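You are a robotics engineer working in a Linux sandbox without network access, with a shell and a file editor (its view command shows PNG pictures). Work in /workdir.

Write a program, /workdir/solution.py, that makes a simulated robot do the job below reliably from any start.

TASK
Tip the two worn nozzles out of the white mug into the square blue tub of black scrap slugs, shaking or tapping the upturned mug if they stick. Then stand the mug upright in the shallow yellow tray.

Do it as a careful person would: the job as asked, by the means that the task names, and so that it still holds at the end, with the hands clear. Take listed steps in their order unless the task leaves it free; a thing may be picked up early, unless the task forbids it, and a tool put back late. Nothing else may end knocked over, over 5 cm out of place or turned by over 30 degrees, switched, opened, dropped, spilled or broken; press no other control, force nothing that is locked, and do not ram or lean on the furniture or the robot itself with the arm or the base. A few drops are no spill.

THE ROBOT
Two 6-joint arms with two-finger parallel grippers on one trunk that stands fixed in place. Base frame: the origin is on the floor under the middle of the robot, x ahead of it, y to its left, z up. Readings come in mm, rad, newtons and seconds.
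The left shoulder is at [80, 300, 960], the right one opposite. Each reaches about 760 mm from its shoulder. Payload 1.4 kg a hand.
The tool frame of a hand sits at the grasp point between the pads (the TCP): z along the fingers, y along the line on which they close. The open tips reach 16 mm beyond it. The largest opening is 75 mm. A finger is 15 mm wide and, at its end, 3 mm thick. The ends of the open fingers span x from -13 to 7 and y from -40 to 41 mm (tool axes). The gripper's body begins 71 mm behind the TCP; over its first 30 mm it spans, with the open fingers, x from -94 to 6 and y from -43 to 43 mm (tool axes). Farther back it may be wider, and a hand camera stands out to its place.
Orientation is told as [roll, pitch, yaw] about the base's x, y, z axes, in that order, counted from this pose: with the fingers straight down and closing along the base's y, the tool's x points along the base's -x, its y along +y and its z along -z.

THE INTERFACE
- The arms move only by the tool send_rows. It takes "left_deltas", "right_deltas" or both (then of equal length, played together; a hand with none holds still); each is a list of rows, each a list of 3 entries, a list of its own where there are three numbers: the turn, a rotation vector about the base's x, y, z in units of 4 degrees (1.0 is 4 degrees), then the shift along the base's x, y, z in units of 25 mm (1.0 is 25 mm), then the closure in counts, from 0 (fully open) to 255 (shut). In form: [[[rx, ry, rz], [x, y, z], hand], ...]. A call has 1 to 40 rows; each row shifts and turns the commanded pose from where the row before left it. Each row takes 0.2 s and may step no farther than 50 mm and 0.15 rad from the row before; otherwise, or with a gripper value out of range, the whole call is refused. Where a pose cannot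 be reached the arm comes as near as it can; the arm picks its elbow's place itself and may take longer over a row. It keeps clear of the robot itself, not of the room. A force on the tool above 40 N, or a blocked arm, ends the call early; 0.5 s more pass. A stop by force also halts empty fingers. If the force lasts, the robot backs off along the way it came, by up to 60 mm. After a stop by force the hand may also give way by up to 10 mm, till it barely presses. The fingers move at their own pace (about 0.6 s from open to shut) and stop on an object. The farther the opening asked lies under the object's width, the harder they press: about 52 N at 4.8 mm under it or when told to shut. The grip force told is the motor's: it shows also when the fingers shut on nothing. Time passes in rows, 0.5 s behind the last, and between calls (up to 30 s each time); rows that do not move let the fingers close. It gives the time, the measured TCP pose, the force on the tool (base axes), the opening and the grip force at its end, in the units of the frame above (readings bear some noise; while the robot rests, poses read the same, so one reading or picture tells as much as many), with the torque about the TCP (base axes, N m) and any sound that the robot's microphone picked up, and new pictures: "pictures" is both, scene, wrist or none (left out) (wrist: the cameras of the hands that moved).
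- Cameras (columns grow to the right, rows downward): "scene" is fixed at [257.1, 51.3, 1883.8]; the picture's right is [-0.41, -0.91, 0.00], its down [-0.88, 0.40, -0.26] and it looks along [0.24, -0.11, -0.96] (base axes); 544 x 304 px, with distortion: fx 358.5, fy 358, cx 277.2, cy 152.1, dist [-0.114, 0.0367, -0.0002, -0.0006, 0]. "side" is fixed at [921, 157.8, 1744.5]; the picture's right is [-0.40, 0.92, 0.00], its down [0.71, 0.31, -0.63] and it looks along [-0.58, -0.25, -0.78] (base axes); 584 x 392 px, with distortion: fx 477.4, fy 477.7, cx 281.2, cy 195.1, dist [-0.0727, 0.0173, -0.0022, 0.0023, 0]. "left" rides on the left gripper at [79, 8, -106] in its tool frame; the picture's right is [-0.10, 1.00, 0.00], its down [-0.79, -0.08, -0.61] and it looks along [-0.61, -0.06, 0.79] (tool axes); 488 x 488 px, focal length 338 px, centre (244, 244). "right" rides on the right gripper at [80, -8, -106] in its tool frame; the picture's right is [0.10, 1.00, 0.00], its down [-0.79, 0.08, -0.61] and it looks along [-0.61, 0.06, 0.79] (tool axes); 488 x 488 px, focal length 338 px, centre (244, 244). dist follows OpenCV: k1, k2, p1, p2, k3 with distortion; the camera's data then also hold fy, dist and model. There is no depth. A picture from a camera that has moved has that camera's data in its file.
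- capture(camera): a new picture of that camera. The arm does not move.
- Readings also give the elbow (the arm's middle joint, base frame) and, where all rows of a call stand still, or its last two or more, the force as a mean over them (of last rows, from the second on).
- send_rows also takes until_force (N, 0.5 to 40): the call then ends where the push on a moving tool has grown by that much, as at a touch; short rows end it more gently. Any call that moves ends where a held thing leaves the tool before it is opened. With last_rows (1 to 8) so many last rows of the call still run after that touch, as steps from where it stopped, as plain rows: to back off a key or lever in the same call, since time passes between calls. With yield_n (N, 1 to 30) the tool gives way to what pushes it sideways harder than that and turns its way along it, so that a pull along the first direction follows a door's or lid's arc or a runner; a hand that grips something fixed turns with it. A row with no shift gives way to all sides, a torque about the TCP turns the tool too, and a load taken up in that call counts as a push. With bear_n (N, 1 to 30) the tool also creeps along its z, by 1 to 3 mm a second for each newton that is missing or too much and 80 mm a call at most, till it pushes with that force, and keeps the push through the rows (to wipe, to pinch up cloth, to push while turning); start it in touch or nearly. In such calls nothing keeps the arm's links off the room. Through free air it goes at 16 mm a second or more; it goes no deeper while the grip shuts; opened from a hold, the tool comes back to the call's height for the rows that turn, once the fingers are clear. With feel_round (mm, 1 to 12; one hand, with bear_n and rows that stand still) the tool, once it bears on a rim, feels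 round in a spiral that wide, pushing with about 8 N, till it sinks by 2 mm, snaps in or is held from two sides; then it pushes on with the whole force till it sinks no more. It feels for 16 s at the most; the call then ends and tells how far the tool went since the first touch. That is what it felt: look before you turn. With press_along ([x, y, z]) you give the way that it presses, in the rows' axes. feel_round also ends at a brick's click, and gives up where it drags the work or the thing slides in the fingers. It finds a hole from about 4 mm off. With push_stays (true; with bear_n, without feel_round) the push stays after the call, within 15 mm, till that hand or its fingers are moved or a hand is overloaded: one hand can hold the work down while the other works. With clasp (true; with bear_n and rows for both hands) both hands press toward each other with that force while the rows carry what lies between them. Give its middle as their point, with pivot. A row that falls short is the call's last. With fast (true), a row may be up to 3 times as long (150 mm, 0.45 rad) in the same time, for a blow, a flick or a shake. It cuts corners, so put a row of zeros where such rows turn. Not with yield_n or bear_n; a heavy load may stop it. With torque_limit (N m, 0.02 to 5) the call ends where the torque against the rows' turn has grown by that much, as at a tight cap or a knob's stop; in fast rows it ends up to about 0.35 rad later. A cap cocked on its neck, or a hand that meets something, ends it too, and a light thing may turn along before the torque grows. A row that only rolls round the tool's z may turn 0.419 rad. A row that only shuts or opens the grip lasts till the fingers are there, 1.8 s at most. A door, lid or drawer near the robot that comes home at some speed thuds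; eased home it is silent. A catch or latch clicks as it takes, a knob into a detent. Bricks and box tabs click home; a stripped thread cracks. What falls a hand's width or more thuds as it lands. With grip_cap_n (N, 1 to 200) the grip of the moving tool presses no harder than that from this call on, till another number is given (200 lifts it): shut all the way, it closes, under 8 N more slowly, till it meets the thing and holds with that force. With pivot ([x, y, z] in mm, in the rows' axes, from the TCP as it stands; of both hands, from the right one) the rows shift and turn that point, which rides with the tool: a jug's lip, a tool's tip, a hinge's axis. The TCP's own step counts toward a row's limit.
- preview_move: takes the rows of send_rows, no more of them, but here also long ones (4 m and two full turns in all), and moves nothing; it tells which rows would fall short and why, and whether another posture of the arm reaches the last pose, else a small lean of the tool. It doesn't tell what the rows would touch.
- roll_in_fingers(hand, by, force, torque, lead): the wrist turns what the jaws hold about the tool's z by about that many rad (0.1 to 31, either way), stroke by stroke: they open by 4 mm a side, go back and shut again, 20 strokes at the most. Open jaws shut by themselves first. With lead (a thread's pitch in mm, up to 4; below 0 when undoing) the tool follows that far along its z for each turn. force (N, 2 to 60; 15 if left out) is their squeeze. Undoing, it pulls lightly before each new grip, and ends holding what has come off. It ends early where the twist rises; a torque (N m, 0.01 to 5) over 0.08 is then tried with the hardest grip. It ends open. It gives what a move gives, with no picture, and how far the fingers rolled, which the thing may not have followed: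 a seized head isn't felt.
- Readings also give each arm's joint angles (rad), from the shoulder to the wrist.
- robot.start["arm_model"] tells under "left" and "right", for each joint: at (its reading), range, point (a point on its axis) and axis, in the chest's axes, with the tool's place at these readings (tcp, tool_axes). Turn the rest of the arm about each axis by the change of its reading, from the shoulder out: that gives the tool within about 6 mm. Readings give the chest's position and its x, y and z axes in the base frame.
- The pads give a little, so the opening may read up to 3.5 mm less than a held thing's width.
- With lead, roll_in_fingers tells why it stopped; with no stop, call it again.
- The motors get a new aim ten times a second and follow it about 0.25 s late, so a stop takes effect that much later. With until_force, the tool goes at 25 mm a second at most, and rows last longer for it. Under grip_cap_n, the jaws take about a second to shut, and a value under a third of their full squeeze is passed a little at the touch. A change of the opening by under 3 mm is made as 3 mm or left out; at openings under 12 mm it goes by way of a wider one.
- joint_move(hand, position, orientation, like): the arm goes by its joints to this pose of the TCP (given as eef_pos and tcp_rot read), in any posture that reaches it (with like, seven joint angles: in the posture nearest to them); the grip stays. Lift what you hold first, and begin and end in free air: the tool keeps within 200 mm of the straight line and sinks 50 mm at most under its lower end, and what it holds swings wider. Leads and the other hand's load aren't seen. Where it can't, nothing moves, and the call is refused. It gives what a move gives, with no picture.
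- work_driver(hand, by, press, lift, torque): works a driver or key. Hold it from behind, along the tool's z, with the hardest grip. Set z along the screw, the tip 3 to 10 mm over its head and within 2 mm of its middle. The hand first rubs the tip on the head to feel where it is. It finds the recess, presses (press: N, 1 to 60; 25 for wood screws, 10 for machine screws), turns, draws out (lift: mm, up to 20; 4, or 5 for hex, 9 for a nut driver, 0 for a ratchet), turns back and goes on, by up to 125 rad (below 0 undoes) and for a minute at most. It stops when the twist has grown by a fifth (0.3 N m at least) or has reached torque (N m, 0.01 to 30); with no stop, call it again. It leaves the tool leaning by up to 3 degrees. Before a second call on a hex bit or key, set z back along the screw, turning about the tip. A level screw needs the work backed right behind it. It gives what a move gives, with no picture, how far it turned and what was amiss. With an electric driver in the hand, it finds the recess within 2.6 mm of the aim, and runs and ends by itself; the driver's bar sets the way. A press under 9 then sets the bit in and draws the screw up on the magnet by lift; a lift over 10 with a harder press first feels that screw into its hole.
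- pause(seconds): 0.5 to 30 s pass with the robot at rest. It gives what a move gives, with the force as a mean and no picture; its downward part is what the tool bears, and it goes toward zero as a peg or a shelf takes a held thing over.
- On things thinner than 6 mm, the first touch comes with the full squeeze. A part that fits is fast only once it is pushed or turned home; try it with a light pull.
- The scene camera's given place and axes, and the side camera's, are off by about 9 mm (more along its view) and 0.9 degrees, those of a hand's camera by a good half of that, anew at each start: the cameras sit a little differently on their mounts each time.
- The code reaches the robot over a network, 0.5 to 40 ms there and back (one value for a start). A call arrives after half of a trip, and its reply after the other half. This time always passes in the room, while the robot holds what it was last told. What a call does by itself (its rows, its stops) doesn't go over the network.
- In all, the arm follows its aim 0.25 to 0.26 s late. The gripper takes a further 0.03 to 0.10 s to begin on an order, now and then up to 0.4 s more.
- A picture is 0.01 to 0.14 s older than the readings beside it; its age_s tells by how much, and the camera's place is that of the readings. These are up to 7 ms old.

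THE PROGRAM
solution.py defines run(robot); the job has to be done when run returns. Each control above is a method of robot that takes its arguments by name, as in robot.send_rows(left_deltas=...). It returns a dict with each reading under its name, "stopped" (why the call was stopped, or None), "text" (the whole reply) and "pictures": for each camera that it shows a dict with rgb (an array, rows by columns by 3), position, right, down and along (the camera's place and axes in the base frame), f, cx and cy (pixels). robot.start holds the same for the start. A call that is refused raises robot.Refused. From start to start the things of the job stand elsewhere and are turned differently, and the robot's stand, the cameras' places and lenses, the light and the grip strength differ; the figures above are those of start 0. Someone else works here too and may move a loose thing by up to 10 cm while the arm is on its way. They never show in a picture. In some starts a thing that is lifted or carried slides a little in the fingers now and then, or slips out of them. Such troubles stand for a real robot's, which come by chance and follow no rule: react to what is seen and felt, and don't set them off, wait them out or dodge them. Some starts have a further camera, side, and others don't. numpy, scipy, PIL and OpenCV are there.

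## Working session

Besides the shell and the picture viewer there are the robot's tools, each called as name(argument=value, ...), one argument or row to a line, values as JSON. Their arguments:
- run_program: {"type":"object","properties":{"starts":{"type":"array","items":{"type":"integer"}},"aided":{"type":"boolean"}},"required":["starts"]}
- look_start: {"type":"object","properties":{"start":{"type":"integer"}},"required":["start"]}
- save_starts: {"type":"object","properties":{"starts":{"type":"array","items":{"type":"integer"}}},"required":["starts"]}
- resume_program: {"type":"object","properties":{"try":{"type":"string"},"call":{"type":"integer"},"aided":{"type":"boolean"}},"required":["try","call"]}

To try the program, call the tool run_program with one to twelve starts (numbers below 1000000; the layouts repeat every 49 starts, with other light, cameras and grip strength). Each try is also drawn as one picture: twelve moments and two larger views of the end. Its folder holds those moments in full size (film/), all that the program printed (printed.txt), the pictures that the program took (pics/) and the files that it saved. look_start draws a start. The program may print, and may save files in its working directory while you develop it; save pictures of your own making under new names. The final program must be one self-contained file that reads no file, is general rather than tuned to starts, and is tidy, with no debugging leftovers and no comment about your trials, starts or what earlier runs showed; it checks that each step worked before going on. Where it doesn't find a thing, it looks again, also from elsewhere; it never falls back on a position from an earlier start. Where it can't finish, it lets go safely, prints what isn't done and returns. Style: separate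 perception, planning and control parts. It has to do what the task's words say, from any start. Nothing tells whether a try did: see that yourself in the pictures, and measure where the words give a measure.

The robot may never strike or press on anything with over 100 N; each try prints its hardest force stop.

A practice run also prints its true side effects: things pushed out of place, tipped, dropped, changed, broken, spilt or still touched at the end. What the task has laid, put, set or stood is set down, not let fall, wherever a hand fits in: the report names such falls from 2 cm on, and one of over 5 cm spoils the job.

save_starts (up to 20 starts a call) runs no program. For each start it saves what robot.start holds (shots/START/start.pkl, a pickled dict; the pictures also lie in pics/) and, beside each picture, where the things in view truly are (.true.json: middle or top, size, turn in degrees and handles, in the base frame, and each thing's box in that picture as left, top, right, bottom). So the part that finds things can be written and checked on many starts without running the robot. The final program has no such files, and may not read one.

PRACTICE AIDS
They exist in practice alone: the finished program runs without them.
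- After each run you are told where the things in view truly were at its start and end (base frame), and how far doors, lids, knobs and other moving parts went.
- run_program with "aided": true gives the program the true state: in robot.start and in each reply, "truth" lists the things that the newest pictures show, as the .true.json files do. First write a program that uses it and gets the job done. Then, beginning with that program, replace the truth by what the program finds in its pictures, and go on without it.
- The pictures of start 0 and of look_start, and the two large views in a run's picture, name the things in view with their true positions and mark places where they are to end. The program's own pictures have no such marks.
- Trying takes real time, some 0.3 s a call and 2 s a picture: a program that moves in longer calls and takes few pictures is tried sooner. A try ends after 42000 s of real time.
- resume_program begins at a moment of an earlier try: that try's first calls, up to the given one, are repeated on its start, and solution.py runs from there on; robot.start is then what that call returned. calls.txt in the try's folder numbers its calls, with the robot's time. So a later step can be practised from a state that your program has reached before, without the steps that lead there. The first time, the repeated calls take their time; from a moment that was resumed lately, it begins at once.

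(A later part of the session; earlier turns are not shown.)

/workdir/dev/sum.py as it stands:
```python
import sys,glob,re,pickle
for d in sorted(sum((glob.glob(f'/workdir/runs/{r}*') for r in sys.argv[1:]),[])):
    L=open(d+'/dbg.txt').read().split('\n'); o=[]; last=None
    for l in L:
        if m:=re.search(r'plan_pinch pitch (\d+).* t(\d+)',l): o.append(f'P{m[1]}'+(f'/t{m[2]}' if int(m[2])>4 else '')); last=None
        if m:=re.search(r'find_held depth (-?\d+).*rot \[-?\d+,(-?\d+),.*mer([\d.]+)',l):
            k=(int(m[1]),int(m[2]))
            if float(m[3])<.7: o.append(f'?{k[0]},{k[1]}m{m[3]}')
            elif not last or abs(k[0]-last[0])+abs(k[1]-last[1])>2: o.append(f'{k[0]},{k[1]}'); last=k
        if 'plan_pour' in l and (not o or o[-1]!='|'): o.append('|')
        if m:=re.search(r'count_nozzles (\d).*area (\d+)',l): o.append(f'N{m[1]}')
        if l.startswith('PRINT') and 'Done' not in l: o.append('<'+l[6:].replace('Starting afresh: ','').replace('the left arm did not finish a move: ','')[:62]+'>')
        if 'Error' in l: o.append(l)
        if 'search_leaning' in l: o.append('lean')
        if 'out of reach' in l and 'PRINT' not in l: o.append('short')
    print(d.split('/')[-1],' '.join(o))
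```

run_program(
  starts=[128,129,130,131,132,133,134,135,136,137,119],
  aided=true,
)

```text
start 128: the program ran to its end; ended at 184 s after 113 calls; force stops 0; side effects: none; picture: runs/032_start128/film.png
truly, at the start (base frame, mm): mug middle [502.0, 77.0, 907.0], turned 180.0 degrees; slug tub middle [530.0, -213.0, 895.0], turned -90.0 degrees; flush nozzle middle [535.0, 77.0, 877.0], turned -90.0 degrees; flush nozzle middle [505.0, 77.0, 877.0], turned -90.0 degrees; count tray top [520.0, -58.0, 864.0], turned -90.0 degrees; cross slug middle [488.0, -227.0, 871.0], turned -177.0 degrees; round slug middle [514.0, -254.0, 871.0], turned -155.0 degrees; spline slug middle [493.0, -193.0, 885.0], turned -29.0 degrees; square slug middle [523.0, -215.0, 871.0], turned 73.0 degrees; oval slug middle [547.0, -241.0, 871.0], turned 177.0 degrees; hexagon slug middle [517.0, -169.0, 871.0], turned 85.0 degrees; round slug middle [547.0, -188.0, 871.0], turned 15.0 degrees; star slug middle [570.0, -211.0, 871.0], turned 87.0 degrees; wire cutter three length handwheel middle [327.0, 40.0, 787.0], turned to 0.0 degrees (shut 0.0, open 360.0); counting tray middle [520.0, -58.0, 875.0], turned -90.0 degrees; shop rag middle [650.0, -410.0, 687.0], its own corners [[563.0, -331.0, 686.0], [562.0, -491.0, 686.0], [739.0, -499.0, 686.0], [738.0, -322.0, 686.0]], 99% lying open
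truly, at the end (base frame, mm): mug middle [485.0, -55.0, 911.0], turned -147.0 degrees; slug tub middle [530.0, -213.0, 895.0], turned -90.0 degrees; flush nozzle middle [551.0, -220.0, 881.0], turned 14.0 degrees; flush nozzle middle [474.0, -160.0, 873.0], turned 19.0 degrees; count tray top [520.0, -58.0, 864.0], turned -90.0 degrees; cross slug middle [488.0, -227.0, 871.0], turned -177.0 degrees; round slug middle [514.0, -254.0, 871.0], turned -155.0 degrees; spline slug middle [493.0, -193.0, 885.0], turned -29.0 degrees; square slug middle [522.0, -215.0, 871.0], turned 74.0 degrees; oval slug middle [547.0, -242.0, 871.0], turned 177.0 degrees; hexagon slug middle [517.0, -169.0, 871.0], turned 85.0 degrees; round slug middle [547.0, -188.0, 871.0], turned 15.0 degrees; star slug middle [570.0, -211.0, 871.0], turned 87.0 degrees
truly, parts that move: wire cutter three length handwheel turns from 0 (shut) to 360 (open) degrees: 0 at the start, 0 to 0 on the way, 0 at the end; wire cutter three toggle clamp turns from 0 (shut) to 72 (open) degrees: -0 at the start, -0 to -0 on the way, -0 at the end; wire cutter three clamp arm turns from 0 (shut) to 72 (open) degrees: 1 at the start, 1 to 1 on the way, 1 at the end; wire cutter three clamp pad slides from 0 (shut) to 2 (open) mm: -0 at the start, -0 to -0 on the way, -0 at the end
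Starting afresh: the mug has slid in the fingers
Starting afresh: the left arm did not finish a move: stopped in row 6 (left hand): the held thing left the tool; the commanded pose is now the measured one
Done: both nozzles are in the tub and the mug stands in the tray.

start 129: the program ran to its end; ended at 114 s after 67 calls; force stops 0; side effects: none; picture: runs/032_start129/film.png
truly, at the start (base frame, mm): mug middle [502.0, 277.0, 907.0], turned 180.0 degrees; slug tub middle [494.0, -56.0, 895.0], turned -163.0 degrees; flush nozzle middle [535.0, 277.0, 877.0], turned -90.0 degrees; flush nozzle middle [505.0, 277.0, 877.0], turned -90.0 degrees; count tray top [517.0, 156.0, 864.0], turned 93.0 degrees; oval slug middle [472.0, -81.0, 871.0], turned 103.0 degrees; star slug middle [507.0, -94.0, 871.0], turned 14.0 degrees; round slug middle [450.0, -53.0, 871.0], turned 132.0 degrees; counting tray middle [517.0, 156.0, 875.0], turned 93.0 degrees; round slug middle [523.0, -65.0, 871.0], turned -58.0 degrees; square slug middle [490.0, -49.0, 871.0], turned 0.0 degrees; wire cutter three length handwheel middle [327.0, 40.0, 787.0], turned to 0.0 degrees (shut 0.0, open 360.0); cross slug middle [468.0, -20.0, 871.0], turned 110.0 degrees; hexagon slug middle [532.0, -31.0, 871.0], turned 11.0 degrees; spline slug middle [503.0, -14.0, 885.0], turned -103.0 degrees; clover slug middle [502.0, -13.0, 871.0], turned -96.0 degrees
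truly, at the end (base frame, mm): mug middle [498.0, 166.0, 911.0], turned 163.0 degrees; slug tub middle [494.0, -56.0, 895.0], turned -163.0 degrees; flush nozzle middle [537.0, -7.0, 873.0], turned -77.0 degrees; flush nozzle middle [426.0, -18.0, 874.0], turned -171.0 degrees; counting tray middle [517.0, 156.0, 875.0], turned 93.0 degrees; oval slug middle [472.0, -81.0, 871.0], turned 103.0 degrees
truly, parts that move: wire cutter three length handwheel turns from 0 (shut) to 360 (open) degrees: 0 at the start, 0 to 0 on the way, 0 at the end; wire cutter three toggle clamp turns from 0 (shut) to 72 (open) degrees: -0 at the start, -0 to -0 on the way, -0 at the end; wire cutter three clamp arm turns from 0 (shut) to 72 (open) degrees: 1 at the start, 1 to 1 on the way, 1 at the end; wire cutter three clamp pad slides from 0 (shut) to 2 (open) mm: -0 at the start, -0 to -0 on the way, -0 at the end
Done: both nozzles are in the tub and the mug stands in the tray.

start 130: the program ran to its end; ended at 114 s after 65 calls; force stops 0; side effects: none; picture: runs/032_start130/film.png
truly, at the start (base frame, mm): mug middle [502.0, 226.0, 907.0], turned 180.0 degrees; slug tub middle [534.0, -107.0, 895.0], turned -20.0 degrees; flush nozzle middle [535.0, 226.0, 877.0], turned -90.0 degrees; flush nozzle middle [505.0, 226.0, 877.0], turned -90.0 degrees; count tray top [520.0, 91.0, 864.0], turned -90.0 degrees; spline slug middle [502.0, -135.0, 885.0], turned 40.0 degrees; cross slug middle [533.0, -152.0, 871.0], turned -107.0 degrees; hexagon slug middle [489.0, -104.0, 871.0], turned 154.0 degrees; square slug middle [533.0, -115.0, 871.0], turned 143.0 degrees; round slug middle [567.0, -136.0, 871.0], turned -85.0 degrees; round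 slug middle [516.0, -83.0, 871.0], turned 85.0 degrees; oval slug middle [567.0, -101.0, 871.0], turned -114.0 degrees; star slug middle [547.0, -69.0, 871.0], turned 157.0 degrees; wire cutter three length handwheel middle [327.0, 40.0, 787.0], turned to 0.0 degrees (shut 0.0, open 360.0); counting tray middle [520.0, 91.0, 875.0], turned -90.0 degrees; shop rag middle [650.0, -410.0, 687.0], its own corners [[563.0, -331.0, 686.0], [562.0, -491.0, 686.0], [739.0, -499.0, 686.0], [738.0, -322.0, 686.0]], 99% lying open
truly, at the end (base frame, mm): mug middle [503.0, 97.0, 911.0], turned 164.0 degrees; slug tub middle [534.0, -107.0, 895.0], turned -20.0 degrees; flush nozzle middle [529.0, -121.0, 888.0], turned -53.0 degrees; flush nozzle middle [599.0, -97.0, 874.0], turned 96.0 degrees; spline slug middle [502.0, -135.0, 885.0], turned 41.0 degrees; cross slug middle [533.0, -152.0, 871.0], turned -107.0 degrees; hexagon slug middle [489.0, -104.0, 871.0], turned 154.0 degrees
truly, parts that move: wire cutter three length handwheel turns from 0 (shut) to 360 (open) degrees: 0 at the start, 0 to 0 on the way, 0 at the end; wire cutter three toggle clamp turns from 0 (shut) to 72 (open) degrees: -0 at the start, -0 to -0 on the way, -0 at the end; wire cutter three clamp arm turns from 0 (shut) to 72 (open) degrees: 1 at the start, 1 to 1 on the way, 1 at the end; wire cutter three clamp pad slides from 0 (shut) to 2 (open) mm: -0 at the start, -0 to -0 on the way, -0 at the end
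Done: both nozzles are in the tub and the mug stands in the tray.

start 131: the program ran to its end; ended at 117 s after 67 calls; force stops 0; side effects: none; picture: runs/032_start131/film.png
truly, at the start (base frame, mm): mug middle [502.0, 35.0, 907.0], turned 180.0 degrees; slug tub middle [530.0, -255.0, 895.0], turned -90.0 degrees; flush nozzle middle [535.0, 35.0, 877.0], turned -90.0 degrees; flush nozzle middle [505.0, 35.0, 877.0], turned -90.0 degrees; count tray top [520.0, -100.0, 864.0], turned -90.0 degrees; cross slug middle [488.0, -269.0, 871.0], turned -177.0 degrees; spline slug middle [493.0, -235.0, 885.0], turned -29.0 degrees; round slug middle [514.0, -296.0, 871.0], turned -155.0 degrees; square slug middle [523.0, -257.0, 871.0], turned 73.0 degrees; hexagon slug middle [517.0, -211.0, 871.0], turned 85.0 degrees; oval slug middle [547.0, -283.0, 871.0], turned 177.0 degrees; round slug middle [547.0, -230.0, 871.0], turned 15.0 degrees; star slug middle [570.0, -253.0, 871.0], turned 87.0 degrees; counting tray middle [520.0, -100.0, 875.0], turned -90.0 degrees; wire cutter three length handwheel middle [327.0, -10.0, 787.0], turned to 0.0 degrees (shut 0.0, open 360.0); shop rag middle [650.0, -460.0, 687.0], its own corners [[563.0, -381.0, 686.0], [562.0, -541.0, 686.0], [739.0, -549.0, 686.0], [738.0, -372.0, 686.0]], 99% lying open
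truly, at the end (base frame, mm): mug middle [490.0, -81.0, 911.0], turned 153.0 degrees; slug tub middle [530.0, -255.0, 895.0], turned -90.0 degrees; flush nozzle middle [472.0, -313.0, 874.0], turned 144.0 degrees; flush nozzle middle [592.0, -304.0, 873.0], turned -169.0 degrees; count tray top [520.0, -100.0, 864.0], turned -90.0 degrees; cross slug middle [488.0, -269.0, 871.0], turned -177.0 degrees; round slug middle [514.0, -296.0, 871.0], turned -155.0 degrees; spline slug middle [492.0, -234.0, 885.0], turned -29.0 degrees; square slug middle [523.0, -257.0, 871.0], turned 73.0 degrees; oval slug middle [547.0, -283.0, 871.0], turned 177.0 degrees; hexagon slug middle [517.0, -211.0, 871.0], turned 85.0 degrees; round slug middle [547.0, -230.0, 871.0], turned 15.0 degrees; star slug middle [570.0, -253.0, 871.0], turned 87.0 degrees; counting tray middle [520.0, -100.0, 875.0], turned -90.0 degrees
truly, parts that move: wire cutter three length handwheel turns from 0 (shut) to 360 (open) degrees: 0 at the start, 0 to 0 on the way, 0 at the end; wire cutter three toggle clamp turns from 0 (shut) to 72 (open) degrees: -0 at the start, -0 to -0 on the way, -0 at the end; wire cutter three clamp arm turns from 0 (shut) to 72 (open) degrees: 1 at the start, 1 to 1 on the way, 1 at the end; wire cutter three clamp pad slides from 0 (shut) to 2 (open) mm: -0 at the start, -0 to -0 on the way, -0 at the end
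Done: both nozzles are in the tub and the mug stands in the tray.

start 132: the program ran to its end; ended at 114 s after 65 calls; force stops 0; side effects: none; picture: runs/032_start132/film.png
truly, at the start (base frame, mm): mug middle [434.0, 110.0, 907.0], turned 180.0 degrees; slug tub middle [507.0, -245.0, 895.0], turned -151.0 degrees; flush nozzle middle [467.0, 110.0, 877.0], turned -90.0 degrees; flush nozzle middle [437.0, 110.0, 877.0], turned -90.0 degrees; count tray top [452.0, -25.0, 864.0], turned -90.0 degrees; round slug middle [464.0, -251.0, 871.0], turned 145.0 degrees; oval slug middle [491.0, -274.0, 871.0], turned 116.0 degrees; cross slug middle [474.0, -215.0, 871.0], turned 123.0 degrees; square slug middle [502.0, -239.0, 871.0], turned 13.0 degrees; star slug middle [528.0, -279.0, 871.0], turned 26.0 degrees; spline slug middle [506.0, -202.0, 885.0], turned -90.0 degrees; round slug middle [537.0, -247.0, 871.0], turned -45.0 degrees; hexagon slug middle [539.0, -212.0, 871.0], turned 24.0 degrees; wire cutter three length handwheel middle [327.0, -10.0, 787.0], turned to 0.0 degrees (shut 0.0, open 360.0); counting tray middle [452.0, -25.0, 875.0], turned -90.0 degrees; shop rag middle [650.0, -460.0, 687.0], its own corners [[563.0, -381.0, 686.0], [562.0, -541.0, 686.0], [739.0, -549.0, 686.0], [738.0, -372.0, 686.0]], 99% lying open
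truly, at the end (base frame, mm): mug middle [438.0, -17.0, 911.0], turned 161.0 degrees; slug tub middle [507.0, -245.0, 895.0], turned -151.0 degrees; flush nozzle middle [464.0, -283.0, 880.0], turned 169.0 degrees; flush nozzle middle [442.0, -241.0, 873.0], turned 151.0 degrees; count tray top [452.0, -25.0, 864.0], turned -90.0 degrees; round slug middle [464.0, -251.0, 871.0], turned 145.0 degrees; oval slug middle [491.0, -274.0, 871.0], turned 116.0 degrees; star slug middle [528.0, -279.0, 871.0], turned 26.0 degrees; cross slug middle [474.0, -215.0, 871.0], turned 123.0 degrees; square slug middle [502.0, -239.0, 871.0], turned 13.0 degrees; round slug middle [537.0, -247.0, 871.0], turned -45.0 degrees; spline slug middle [506.0, -202.0, 885.0], turned -90.0 degrees; hexagon slug middle [539.0, -212.0, 871.0], turned 24.0 degrees
truly, parts that move: wire cutter three length handwheel turns from 0 (shut) to 360 (open) degrees: 0 at the start, 0 to 0 on the way, 0 at the end; wire cutter three toggle clamp turns from 0 (shut) to 72 (open) degrees: -0 at the start, -0 to -0 on the way, -0 at the end; wire cutter three clamp arm turns from 0 (shut) to 72 (open) degrees: 1 at the start, 1 to 1 on the way, 1 at the end; wire cutter three clamp pad slides from 0 (shut) to 2 (open) mm: -0 at the start, -0 to -0 on the way, -0 at the end
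Done: both nozzles are in the tub and the mug stands in the tray.

start 133: the program ran to its end; ended at 111 s after 66 calls; force stops 0; side effects: none; picture: runs/032_start133/film.png
truly, at the start (base frame, mm): mug middle [502.0, 240.0, 907.0], turned 180.0 degrees; slug tub middle [532.0, -87.0, 895.0], turned -169.0 degrees; flush nozzle middle [535.0, 240.0, 877.0], turned -90.0 degrees; flush nozzle middle [505.0, 240.0, 877.0], turned -90.0 degrees; count tray top [520.0, 105.0, 864.0], turned -90.0 degrees; oval slug middle [507.0, -109.0, 871.0], turned 98.0 degrees; star slug middle [541.0, -126.0, 871.0], turned 8.0 degrees; wire cutter three length handwheel middle [327.0, 90.0, 787.0], turned to 0.0 degrees (shut 0.0, open 360.0); round slug middle [489.0, -79.0, 871.0], turned 126.0 degrees; square slug middle [529.0, -80.0, 871.0], turned -6.0 degrees; round slug middle [560.0, -99.0, 871.0], turned -64.0 degrees; cross slug middle [510.0, -48.0, 871.0], turned 104.0 degrees; counting tray middle [520.0, 105.0, 875.0], turned -90.0 degrees; hexagon slug middle [572.0, -66.0, 871.0], turned 6.0 degrees; spline slug middle [545.0, -46.0, 885.0], turned -108.0 degrees; shop rag middle [650.0, -360.0, 687.0], its own corners [[563.0, -281.0, 686.0], [562.0, -441.0, 686.0], [739.0, -449.0, 686.0], [738.0, -272.0, 686.0]], 99% lying open
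truly, at the end (base frame, mm): mug middle [504.0, 115.0, 911.0], turned 163.0 degrees; slug tub middle [532.0, -87.0, 895.0], turned -169.0 degrees; flush nozzle middle [526.0, -148.0, 873.0], turned -53.0 degrees; flush nozzle middle [480.0, -140.0, 873.0], turned -117.0 degrees; count tray top [520.0, 105.0, 864.0], turned -90.0 degrees; oval slug middle [507.0, -110.0, 871.0], turned 98.0 degrees
truly, parts that move: wire cutter three length handwheel turns from 0 (shut) to 360 (open) degrees: 0 at the start, 0 to 0 on the way, 0 at the end; wire cutter three toggle clamp turns from 0 (shut) to 72 (open) degrees: -0 at the start, -0 to -0 on the way, -0 at the end; wire cutter three clamp arm turns from 0 (shut) to 72 (open) degrees: 1 at the start, 1 to 1 on the way, 1 at the end; wire cutter three clamp pad slides from 0 (shut) to 2 (open) mm: -0 at the start, -0 to -0 on the way, -0 at the end
Done: both nozzles are in the tub and the mug stands in the tray.

start 134: the program ran to its end; ended at 111 s after 66 calls; force stops 0; side effects: none; picture: runs/032_start134/film.png
truly, at the start (base frame, mm): mug middle [552.0, 278.0, 907.0], turned 180.0 degrees; slug tub middle [570.0, -107.0, 895.0], turned -10.0 degrees; flush nozzle middle [585.0, 278.0, 877.0], turned -90.0 degrees; flush nozzle middle [555.0, 278.0, 877.0], turned -90.0 degrees; count tray top [496.0, 100.0, 864.0], turned -141.0 degrees; spline slug middle [544.0, -140.0, 885.0], turned 51.0 degrees; counting tray middle [496.0, 100.0, 875.0], turned -141.0 degrees; hexagon slug middle [525.0, -112.0, 871.0], turned 165.0 degrees; cross slug middle [577.0, -151.0, 871.0], turned -97.0 degrees; square slug middle [570.0, -115.0, 871.0], turned 153.0 degrees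; round slug middle [548.0, -86.0, 871.0], turned 95.0 degrees; round slug middle [607.0, -130.0, 871.0], turned -75.0 degrees; wire cutter three length handwheel middle [377.0, 40.0, 787.0], turned to 0.0 degrees (shut 0.0, open 360.0); oval slug middle [601.0, -95.0, 871.0], turned -103.0 degrees; shop rag middle [700.0, -410.0, 687.0], its own corners [[613.0, -331.0, 686.0], [612.0, -491.0, 686.0], [789.0, -499.0, 686.0], [788.0, -322.0, 686.0]], 99% lying open
truly, at the end (base frame, mm): mug middle [471.0, 114.0, 911.0], turned 153.0 degrees; slug tub middle [570.0, -107.0, 895.0], turned -10.0 degrees; spline slug middle [544.0, -140.0, 885.0], turned 51.0 degrees; hexagon slug middle [525.0, -112.0, 871.0], turned 165.0 degrees; counting tray middle [496.0, 100.0, 875.0], turned -141.0 degrees; cross slug middle [577.0, -151.0, 871.0], turned -97.0 degrees
truly, parts that move: wire cutter three length handwheel turns from 0 (shut) to 360 (open) degrees: 0 at the start, 0 to 0 on the way, 0 at the end; wire cutter three toggle clamp turns from 0 (shut) to 72 (open) degrees: -0 at the start, -0 to -0 on the way, -0 at the end; wire cutter three clamp arm turns from 0 (shut) to 72 (open) degrees: 1 at the start, 1 to 1 on the way, 1 at the end; wire cutter three clamp pad slides from 0 (shut) to 2 (open) mm: -0 at the start, -0 to -0 on the way, -0 at the end
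Done: both nozzles are in the tub and the mug stands in the tray.

start 135: the program ran to its end; ended at 112 s after 66 calls; force stops 0; side effects: none; picture: runs/032_start135/film.png
truly, at the start (base frame, mm): mug middle [502.0, 283.0, 907.0], turned 180.0 degrees; slug tub middle [535.0, -95.0, 895.0], turned -164.0 degrees; flush nozzle middle [535.0, 283.0, 877.0], turned -90.0 degrees; flush nozzle middle [505.0, 283.0, 877.0], turned -90.0 degrees; count tray top [520.0, 148.0, 864.0], turned -90.0 degrees; oval slug middle [513.0, -120.0, 871.0], turned 103.0 degrees; star slug middle [547.0, -133.0, 871.0], turned 13.0 degrees; round slug middle [492.0, -91.0, 871.0], turned 131.0 degrees; square slug middle [531.0, -88.0, 871.0], turned -1.0 degrees; round slug middle [564.0, -104.0, 871.0], turned -59.0 degrees; counting tray middle [520.0, 148.0, 875.0], turned -90.0 degrees; cross slug middle [510.0, -58.0, 871.0], turned 109.0 degrees; wire cutter three length handwheel middle [327.0, 40.0, 787.0], turned to 0.0 degrees (shut 0.0, open 360.0); spline slug middle [544.0, -53.0, 885.0], turned -103.0 degrees; hexagon slug middle [573.0, -70.0, 871.0], turned 11.0 degrees; shop rag middle [650.0, -410.0, 687.0], its own corners [[563.0, -331.0, 686.0], [562.0, -491.0, 686.0], [739.0, -499.0, 686.0], [738.0, -322.0, 686.0]], 99% lying open
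truly, at the end (base frame, mm): mug middle [508.0, 154.0, 911.0], turned 162.0 degrees; slug tub middle [535.0, -95.0, 895.0], turned -164.0 degrees; flush nozzle middle [589.0, -137.0, 873.0], turned -161.0 degrees; flush nozzle middle [467.0, -62.0, 873.0], turned 13.0 degrees; count tray top [520.0, 148.0, 864.0], turned -90.0 degrees; counting tray middle [520.0, 148.0, 875.0], turned -90.0 degrees; oval slug middle [513.0, -120.0, 871.0], turned 103.0 degrees
truly, parts that move: wire cutter three length handwheel turns from 0 (shut) to 360 (open) degrees: 0 at the start, 0 to 0 on the way, 0 at the end; wire cutter three toggle clamp turns from 0 (shut) to 72 (open) degrees: -0 at the start, -0 to -0 on the way, -0 at the end; wire cutter three clamp arm turns from 0 (shut) to 72 (open) degrees: 1 at the start, 1 to 1 on the way, 1 at the end; wire cutter three clamp pad slides from 0 (shut) to 2 (open) mm: -0 at the start, -0 to -0 on the way, -0 at the end
Done: both nozzles are in the tub and the mug stands in the tray.

start 136: the program ran to its end; ended at 113 s after 65 calls; force stops 0; side effects: none; picture: runs/032_start136/film.png
truly, at the start (base frame, mm): mug middle [552.0, 125.0, 907.0], turned 180.0 degrees; slug tub middle [610.0, -182.0, 895.0], turned -13.0 degrees; flush nozzle middle [585.0, 125.0, 877.0], turned -90.0 degrees; flush nozzle middle [555.0, 125.0, 877.0], turned -90.0 degrees; count tray top [570.0, -10.0, 864.0], turned -90.0 degrees; hexagon slug middle [565.0, -185.0, 871.0], turned 161.0 degrees; spline slug middle [582.0, -214.0, 885.0], turned 48.0 degrees; cross slug middle [614.0, -226.0, 871.0], turned -100.0 degrees; round slug middle [589.0, -160.0, 871.0], turned 92.0 degrees; square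 slug middle [610.0, -190.0, 871.0], turned 150.0 degrees; round slug middle [646.0, -207.0, 871.0], turned -78.0 degrees; star slug middle [618.0, -143.0, 871.0], turned 164.0 degrees; wire cutter three length handwheel middle [377.0, 40.0, 787.0], turned to -0.0 degrees (shut 0.0, open 360.0); oval slug middle [642.0, -172.0, 871.0], turned -106.0 degrees; counting tray middle [570.0, -10.0, 875.0], turned -90.0 degrees; shop rag middle [700.0, -410.0, 687.0], its own corners [[613.0, -331.0, 686.0], [612.0, -491.0, 686.0], [789.0, -499.0, 686.0], [788.0, -322.0, 686.0]], 99% lying open
truly, at the end (base frame, mm): mug middle [556.0, -4.0, 911.0], turned 171.0 degrees; slug tub middle [610.0, -182.0, 895.0], turned -13.0 degrees; flush nozzle middle [607.0, -241.0, 888.0], turned 144.0 degrees; flush nozzle middle [647.0, -238.0, 880.0], turned 29.0 degrees; count tray top [570.0, -10.0, 864.0], turned -90.0 degrees; spline slug middle [582.0, -214.0, 885.0], turned 48.0 degrees; hexagon slug middle [565.0, -185.0, 871.0], turned 161.0 degrees; cross slug middle [614.0, -226.0, 871.0], turned -100.0 degrees
truly, parts that move: wire cutter three length handwheel turns from 0 (shut) to 360 (open) degrees: -0 at the start, -0 to -0 on the way, 0 at the end; wire cutter three toggle clamp turns from 0 (shut) to 72 (open) degrees: -0 at the start, -0 to -0 on the way, -0 at the end; wire cutter three clamp arm turns from 0 (shut) to 72 (open) degrees: 1 at the start, 1 to 1 on the way, 1 at the end; wire cutter three clamp pad slides from 0 (shut) to 2 (open) mm: -0 at the start, -0 to -0 on the way, -0 at the end
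Done: both nozzles are in the tub and the mug stands in the tray.

start 137: the program ran to its end; ended at 115 s after 65 calls; force stops 0; side effects: none; picture: runs/032_start137/film.png
truly, at the start (base frame, mm): mug middle [531.0, 110.0, 907.0], turned 180.0 degrees; slug tub middle [505.0, -233.0, 895.0], turned 69.0 degrees; flush nozzle middle [564.0, 110.0, 877.0], turned -90.0 degrees; flush nozzle middle [534.0, 110.0, 877.0], turned -90.0 degrees; count tray top [528.0, -21.0, 864.0], turned 88.0 degrees; star slug middle [467.0, -220.0, 871.0], turned -114.0 degrees; round slug middle [480.0, -251.0, 871.0], turned 174.0 degrees; hexagon slug middle [502.0, -278.0, 871.0], turned -116.0 degrees; square slug middle [513.0, -234.0, 871.0], turned -127.0 degrees; oval slug middle [499.0, -200.0, 871.0], turned -24.0 degrees; spline slug middle [533.0, -265.0, 885.0], turned 130.0 degrees; round slug middle [534.0, -201.0, 871.0], turned 4.0 degrees; cross slug middle [550.0, -235.0, 871.0], turned -18.0 degrees; wire cutter three length handwheel middle [327.0, -10.0, 787.0], turned to 0.0 degrees (shut 0.0, open 360.0); counting tray middle [528.0, -21.0, 875.0], turned 88.0 degrees; shop rag middle [650.0, -460.0, 687.0], its own corners [[563.0, -381.0, 686.0], [562.0, -541.0, 686.0], [739.0, -549.0, 686.0], [738.0, -372.0, 686.0]], 99% lying open
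truly, at the end (base frame, mm): mug middle [512.0, -14.0, 911.0], turned 166.0 degrees; slug tub middle [505.0, -233.0, 895.0], turned 69.0 degrees; flush nozzle middle [506.0, -175.0, 873.0], turned 74.0 degrees; flush nozzle middle [452.0, -274.0, 874.0], turned -3.0 degrees; count tray top [528.0, -21.0, 864.0], turned 88.0 degrees; hexagon slug middle [502.0, -278.0, 871.0], turned -116.0 degrees; round slug middle [480.0, -251.0, 871.0], turned 174.0 degrees; star slug middle [467.0, -220.0, 871.0], turned -114.0 degrees; spline slug middle [533.0, -265.0, 885.0], turned 130.0 degrees; clover slug middle [534.0, -265.0, 871.0], turned 137.0 degrees; square slug middle [513.0, -234.0, 871.0], turned -127.0 degrees; oval slug middle [499.0, -200.0, 871.0], turned -24.0 degrees; cross slug middle [550.0, -235.0, 871.0], turned -18.0 degrees; round slug middle [534.0, -201.0, 871.0], turned 4.0 degrees
truly, parts that move: wire cutter three length handwheel turns from 0 (shut) to 360 (open) degrees: 0 at the start, 0 to 0 on the way, 0 at the end; wire cutter three toggle clamp turns from 0 (shut) to 72 (open) degrees: -0 at the start, -0 to -0 on the way, -0 at the end; wire cutter three clamp arm turns from 0 (shut) to 72 (open) degrees: 1 at the start, 1 to 1 on the way, 1 at the end; wire cutter three clamp pad slides from 0 (shut) to 2 (open) mm: -0 at the start, -0 to -0 on the way, -0 at the end
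Done: both nozzles are in the tub and the mug stands in the tray.

start 119: the program ran to its end; ended at 110 s after 65 calls; force stops 0; side effects: none; picture: runs/032_start119/film.png
truly, at the start (base frame, mm): mug middle [502.0, 220.0, 907.0], turned 180.0 degrees; slug tub middle [555.0, -77.0, 895.0], turned -92.0 degrees; flush nozzle middle [535.0, 220.0, 877.0], turned -90.0 degrees; flush nozzle middle [505.0, 220.0, 877.0], turned -90.0 degrees; count tray top [542.0, 87.0, 864.0], turned -96.0 degrees; round slug middle [538.0, -117.0, 871.0], turned -157.0 degrees; cross slug middle [512.0, -90.0, 871.0], turned -179.0 degrees; oval slug middle [571.0, -106.0, 871.0], turned 175.0 degrees; square slug middle [548.0, -78.0, 871.0], turned 71.0 degrees; spline slug middle [518.0, -55.0, 885.0], turned -31.0 degrees; wire cutter three length handwheel middle [327.0, 40.0, 787.0], turned to 0.0 degrees (shut 0.0, open 360.0); star slug middle [595.0, -77.0, 871.0], turned 85.0 degrees; round slug middle [573.0, -52.0, 871.0], turned 13.0 degrees; hexagon slug middle [543.0, -33.0, 871.0], turned 83.0 degrees; counting tray middle [542.0, 87.0, 875.0], turned -96.0 degrees; shop rag middle [650.0, -410.0, 687.0], its own corners [[563.0, -331.0, 686.0], [562.0, -491.0, 686.0], [739.0, -499.0, 686.0], [738.0, -322.0, 686.0]], 99% lying open
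truly, at the end (base frame, mm): mug middle [528.0, 95.0, 911.0], turned 161.0 degrees; slug tub middle [555.0, -77.0, 895.0], turned -92.0 degrees; flush nozzle middle [577.0, -21.0, 873.0], turned 122.0 degrees; flush nozzle middle [504.0, -17.0, 873.0], turned -31.0 degrees; count tray top [542.0, 87.0, 864.0], turned -96.0 degrees
truly, parts that move: wire cutter three length handwheel turns from 0 (shut) to 360 (open) degrees: 0 at the start, 0 to 0 on the way, 0 at the end; wire cutter three toggle clamp turns from 0 (shut) to 72 (open) degrees: -0 at the start, -0 to -0 on the way, -0 at the end; wire cutter three clamp arm turns from 0 (shut) to 72 (open) degrees: 1 at the start, 1 to 1 on the way, 1 at the end; wire cutter three clamp pad slides from 0 (shut) to 2 (open) mm: -0 at the start, -0 to -0 on the way, -0 at the end; wire cutter three table slides from -45 (shut) to 45 (open) mm: 0 at the start, 0 to 0 on the way, 0 at the end
Done: both nozzles are in the tub and the mug stands in the tray.
```

```bash
cd /workdir/dev; python sum.py 032; OMP_NUM_THREADS=1 python t25.py 032 | cut -c1-170; grep -h "cap#.*count" ../runs/032_start134/dbg.txt | cut -c1-170; grep -n "PRINT\|held thing\|cap#.*left" ../runs/032_start128/dbg.txt | cut -c1-210 | head -40; ls ../runs/031_start126/pics | grep right
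```

```text
032_start119 P60 34,-1 | N2
032_start128 P55 27,1 -5,2 <the mug has slid in the fingers> P60 33,-1 <stopped in row 6 (left hand): the held thing left the tool; th> P60 33,-1 31,-3 | 29,-5 25,-6 N2
032_start129 P60 30,1 | N2
032_start130 P60 30,-1 | N2
032_start131 P45 21,-4 20,-7 | 18,-12 | N2
032_start132 P60 29,0 | 27,-4 | N2
032_start133 P60 30,0 | N2
032_start134 P60 36,-1 35,-5 | 23,-6 | 23,-9 12,-7 N2
032_start135 P60 29,0 | N2
032_start136 P50 25,0 | ?24,0m0.69 | N2
032_start137 P55 30,0 | ?29,0m0.68 | ?29,0m0.68 N2
032_119 |t100 h 22 al-43 dir149 |t110 h 37 al-44 dir147 last130 noz (12,-59) (75,-23) err(6,-1,-1)
032_128 |t100 h 25 al-42 dir132 |t110 h 40 al-44 dir130 last130 noz (-19,-12) (77,9) err(12,3,-5)
032_129 |t100 h 23 al-44 dir136 |t110 h 39 al-44 dir133 last125 noz (6,-65) (74,24) err(11,2,-5)
032_130 |t100 h 22 al-43 dir139 |t110 h 38 al-44 dir137 last130 noz (-6,14) (-41,-51) err(8,0,-12)
032_131 |t100 h 22 al-40 dir141 |t110 h 37 al-44 dir138 last130 noz (4,82) (-79,-6) err(4,-2,-9)
032_132 |t100 h 23 al-42 dir127 |t110 h 40 al-44 dir125 last130 noz (-7,57) (40,51) err(8,-3,-5)
032_133 |t100 h 22 al-43 dir135 |t110 h 40 al-44 dir132 last130 noz (-41,45) (-4,74) err(10,0,-8)
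032_134 |t100 h 24 al-43 dir136 |t110 h 45 al-44 dir134 last125 noz (61,-32) (-6,-75) err(15,5,-6)
032_135 |t100 h 23 al-43 dir135 |t110 h 37 al-44 dir133 last130 noz (-67,-11) (70,28) err(9,-1,-7)
032_136 |t100 h 23 al-39 dir163 |t110 h 34 al-42 dir159 last135 noz (-18,56) (-55,39) err(1,-5,-4)
032_137 |t100 h 23 al-42 dir139 |t110 h 35 al-43 dir136 last135 noz (40,-42) (9,66) err(10,1,-7)
   cap#23 scene count>look_into_tub>moved mug [496,99,894] y146 t4 noz  | think [497,106,893] t3
   cap#24 side count>look_into_tub>moved  
   cap#25 right count>look_into_tub mug [496,99,894] y146 t4 noz [550,-41,873] [628,-59,873] | think [497,106,893] t3
19:   cap#5 left locate_mug mug [521,77,860] y180 t0 noz [535,77,877] [505,77,877] 
29:   cap#8 left pick_up>track_mug mug [521,77,860] y180 t0 noz [505,77,877] 
33:   cap#9 left pick_up>track_mug mug [521,77,860] y180 t0 noz [505,77,877] 
39:   cap#10 left pick_up>measure_hold mug [524,79,860] y-177 t0 noz [508,79,877] | think [506,96,862] t0
44:   cap#11 left pour>carry>measure_hold mug [533,72,870] y-171 t2 noz [515,73,886] | think [513,93,871] t0
46:PRINT Starting afresh: the mug has slid in the fingers
47:   cap#12 left let_go>put_back>measure_hold mug [533,72,870] y-171 t2 noz [515,73,886] | think [518,88,870] t2
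50:   cap#13 left let_go>put_back>lower>measure_hold mug [533,71,862] y-171 t1 noz [517,72,879] | think [519,89,863] t0
58:   cap#14 left locate_mug mug [534,71,860] y-171 t0 noz [518,72,877] 
68:   cap#17 left pick_up>track_mug mug [534,71,860] y-171 t0 noz [545,66,877] [518,72,877] 
72:   cap#18 left pick_up>track_mug mug [534,71,860] y-171 t0 noz [545,66,877] [518,72,877] 
78:   cap#19 left pick_up>measure_hold mug [538,73,862] y-167 t3 noz [552,71,878] [523,73,878] | think [518,89,862] t0
82: 81.6 l pour>carry n6 at[544,116,1000] e[9,-3,26][-2,-4,0] g0.0 F[-0,1,-1] stopped in row 6 (left hand): the held thing left the tool; the commanded pose is now the measured one ['stopped in row 6 (left hand
83:PRINT Starting afresh: the left arm did not finish a move: stopped in row 6 (left hand): the held thing left the tool; the commanded pose is now the measured one
89:   cap#20 left locate_mug mug [561,83,860] y-155 t0 noz [577,74,877] [544,73,877] 
99:   cap#23 left pick_up>track_mug mug [561,83,860] y-155 t0 noz [577,74,877] 
103:   cap#24 left pick_up>track_mug mug [561,83,860] y-155 t0 noz [577,74,877] 
109:   cap#25 left pick_up>measure_hold mug [571,85,862] y-141 t3 noz [589,81,879] | think [550,102,863] t0
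115:   cap#26 left pour>carry>measure_hold mug [567,84,908] y-140 t1 noz [585,82,924] | think [556,96,911] t0
118:   cap#27 left pour>carry>measure_hold mug [552,41,914] y-147 t1 noz [570,37,932] | think [546,53,918] t1
121:   cap#28 left pour>carry>measure_hold mug [533,-4,908] y-154 t1 noz [551,-10,925] | think [533,8,912] t1
124:   cap#29 left pour>carry>measure_hold mug [518,-46,904] y-162 t5 noz [536,-54,923] | think [520,-34,912] t3
131:   cap#32 left pour>measure_hold mug [573,-209,954] y132 t55 noz [576,-230,994] [581,-205,983] | think [601,-209,996] t54
144:   cap#35 left pour>measure_hold mug [564,-219,972] y124 t56 noz  | think [599,-214,1014] t55
148:   cap#36 left pour>over_tray>measure_hold mug [505,-49,904] y-148 t5 noz [551,-220,881] | think [509,-36,915] t5
159:   cap#40 left stand>carry>measure_hold mug [498,-43,908] y-146 t4 noz [551,-220,881] [474,-160,873] | think [504,-30,914] t5
165:   cap#43 left stand>lower>measure_hold mug [500,-44,872] y-146 t1 noz [551,-220,881] [474,-160,873] | think [503,-30,876] t1
171:   cap#44 left locate_mug mug [501,-45,864] y-147 t0 noz [551,-220,881] [474,-160,873] 
180:PRINT Done: both nozzles are in the tub and the mug stands in the tray.
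000_right.json
000_right.png
012_right.json
012_right.png
063_right.json
063_right.png
```

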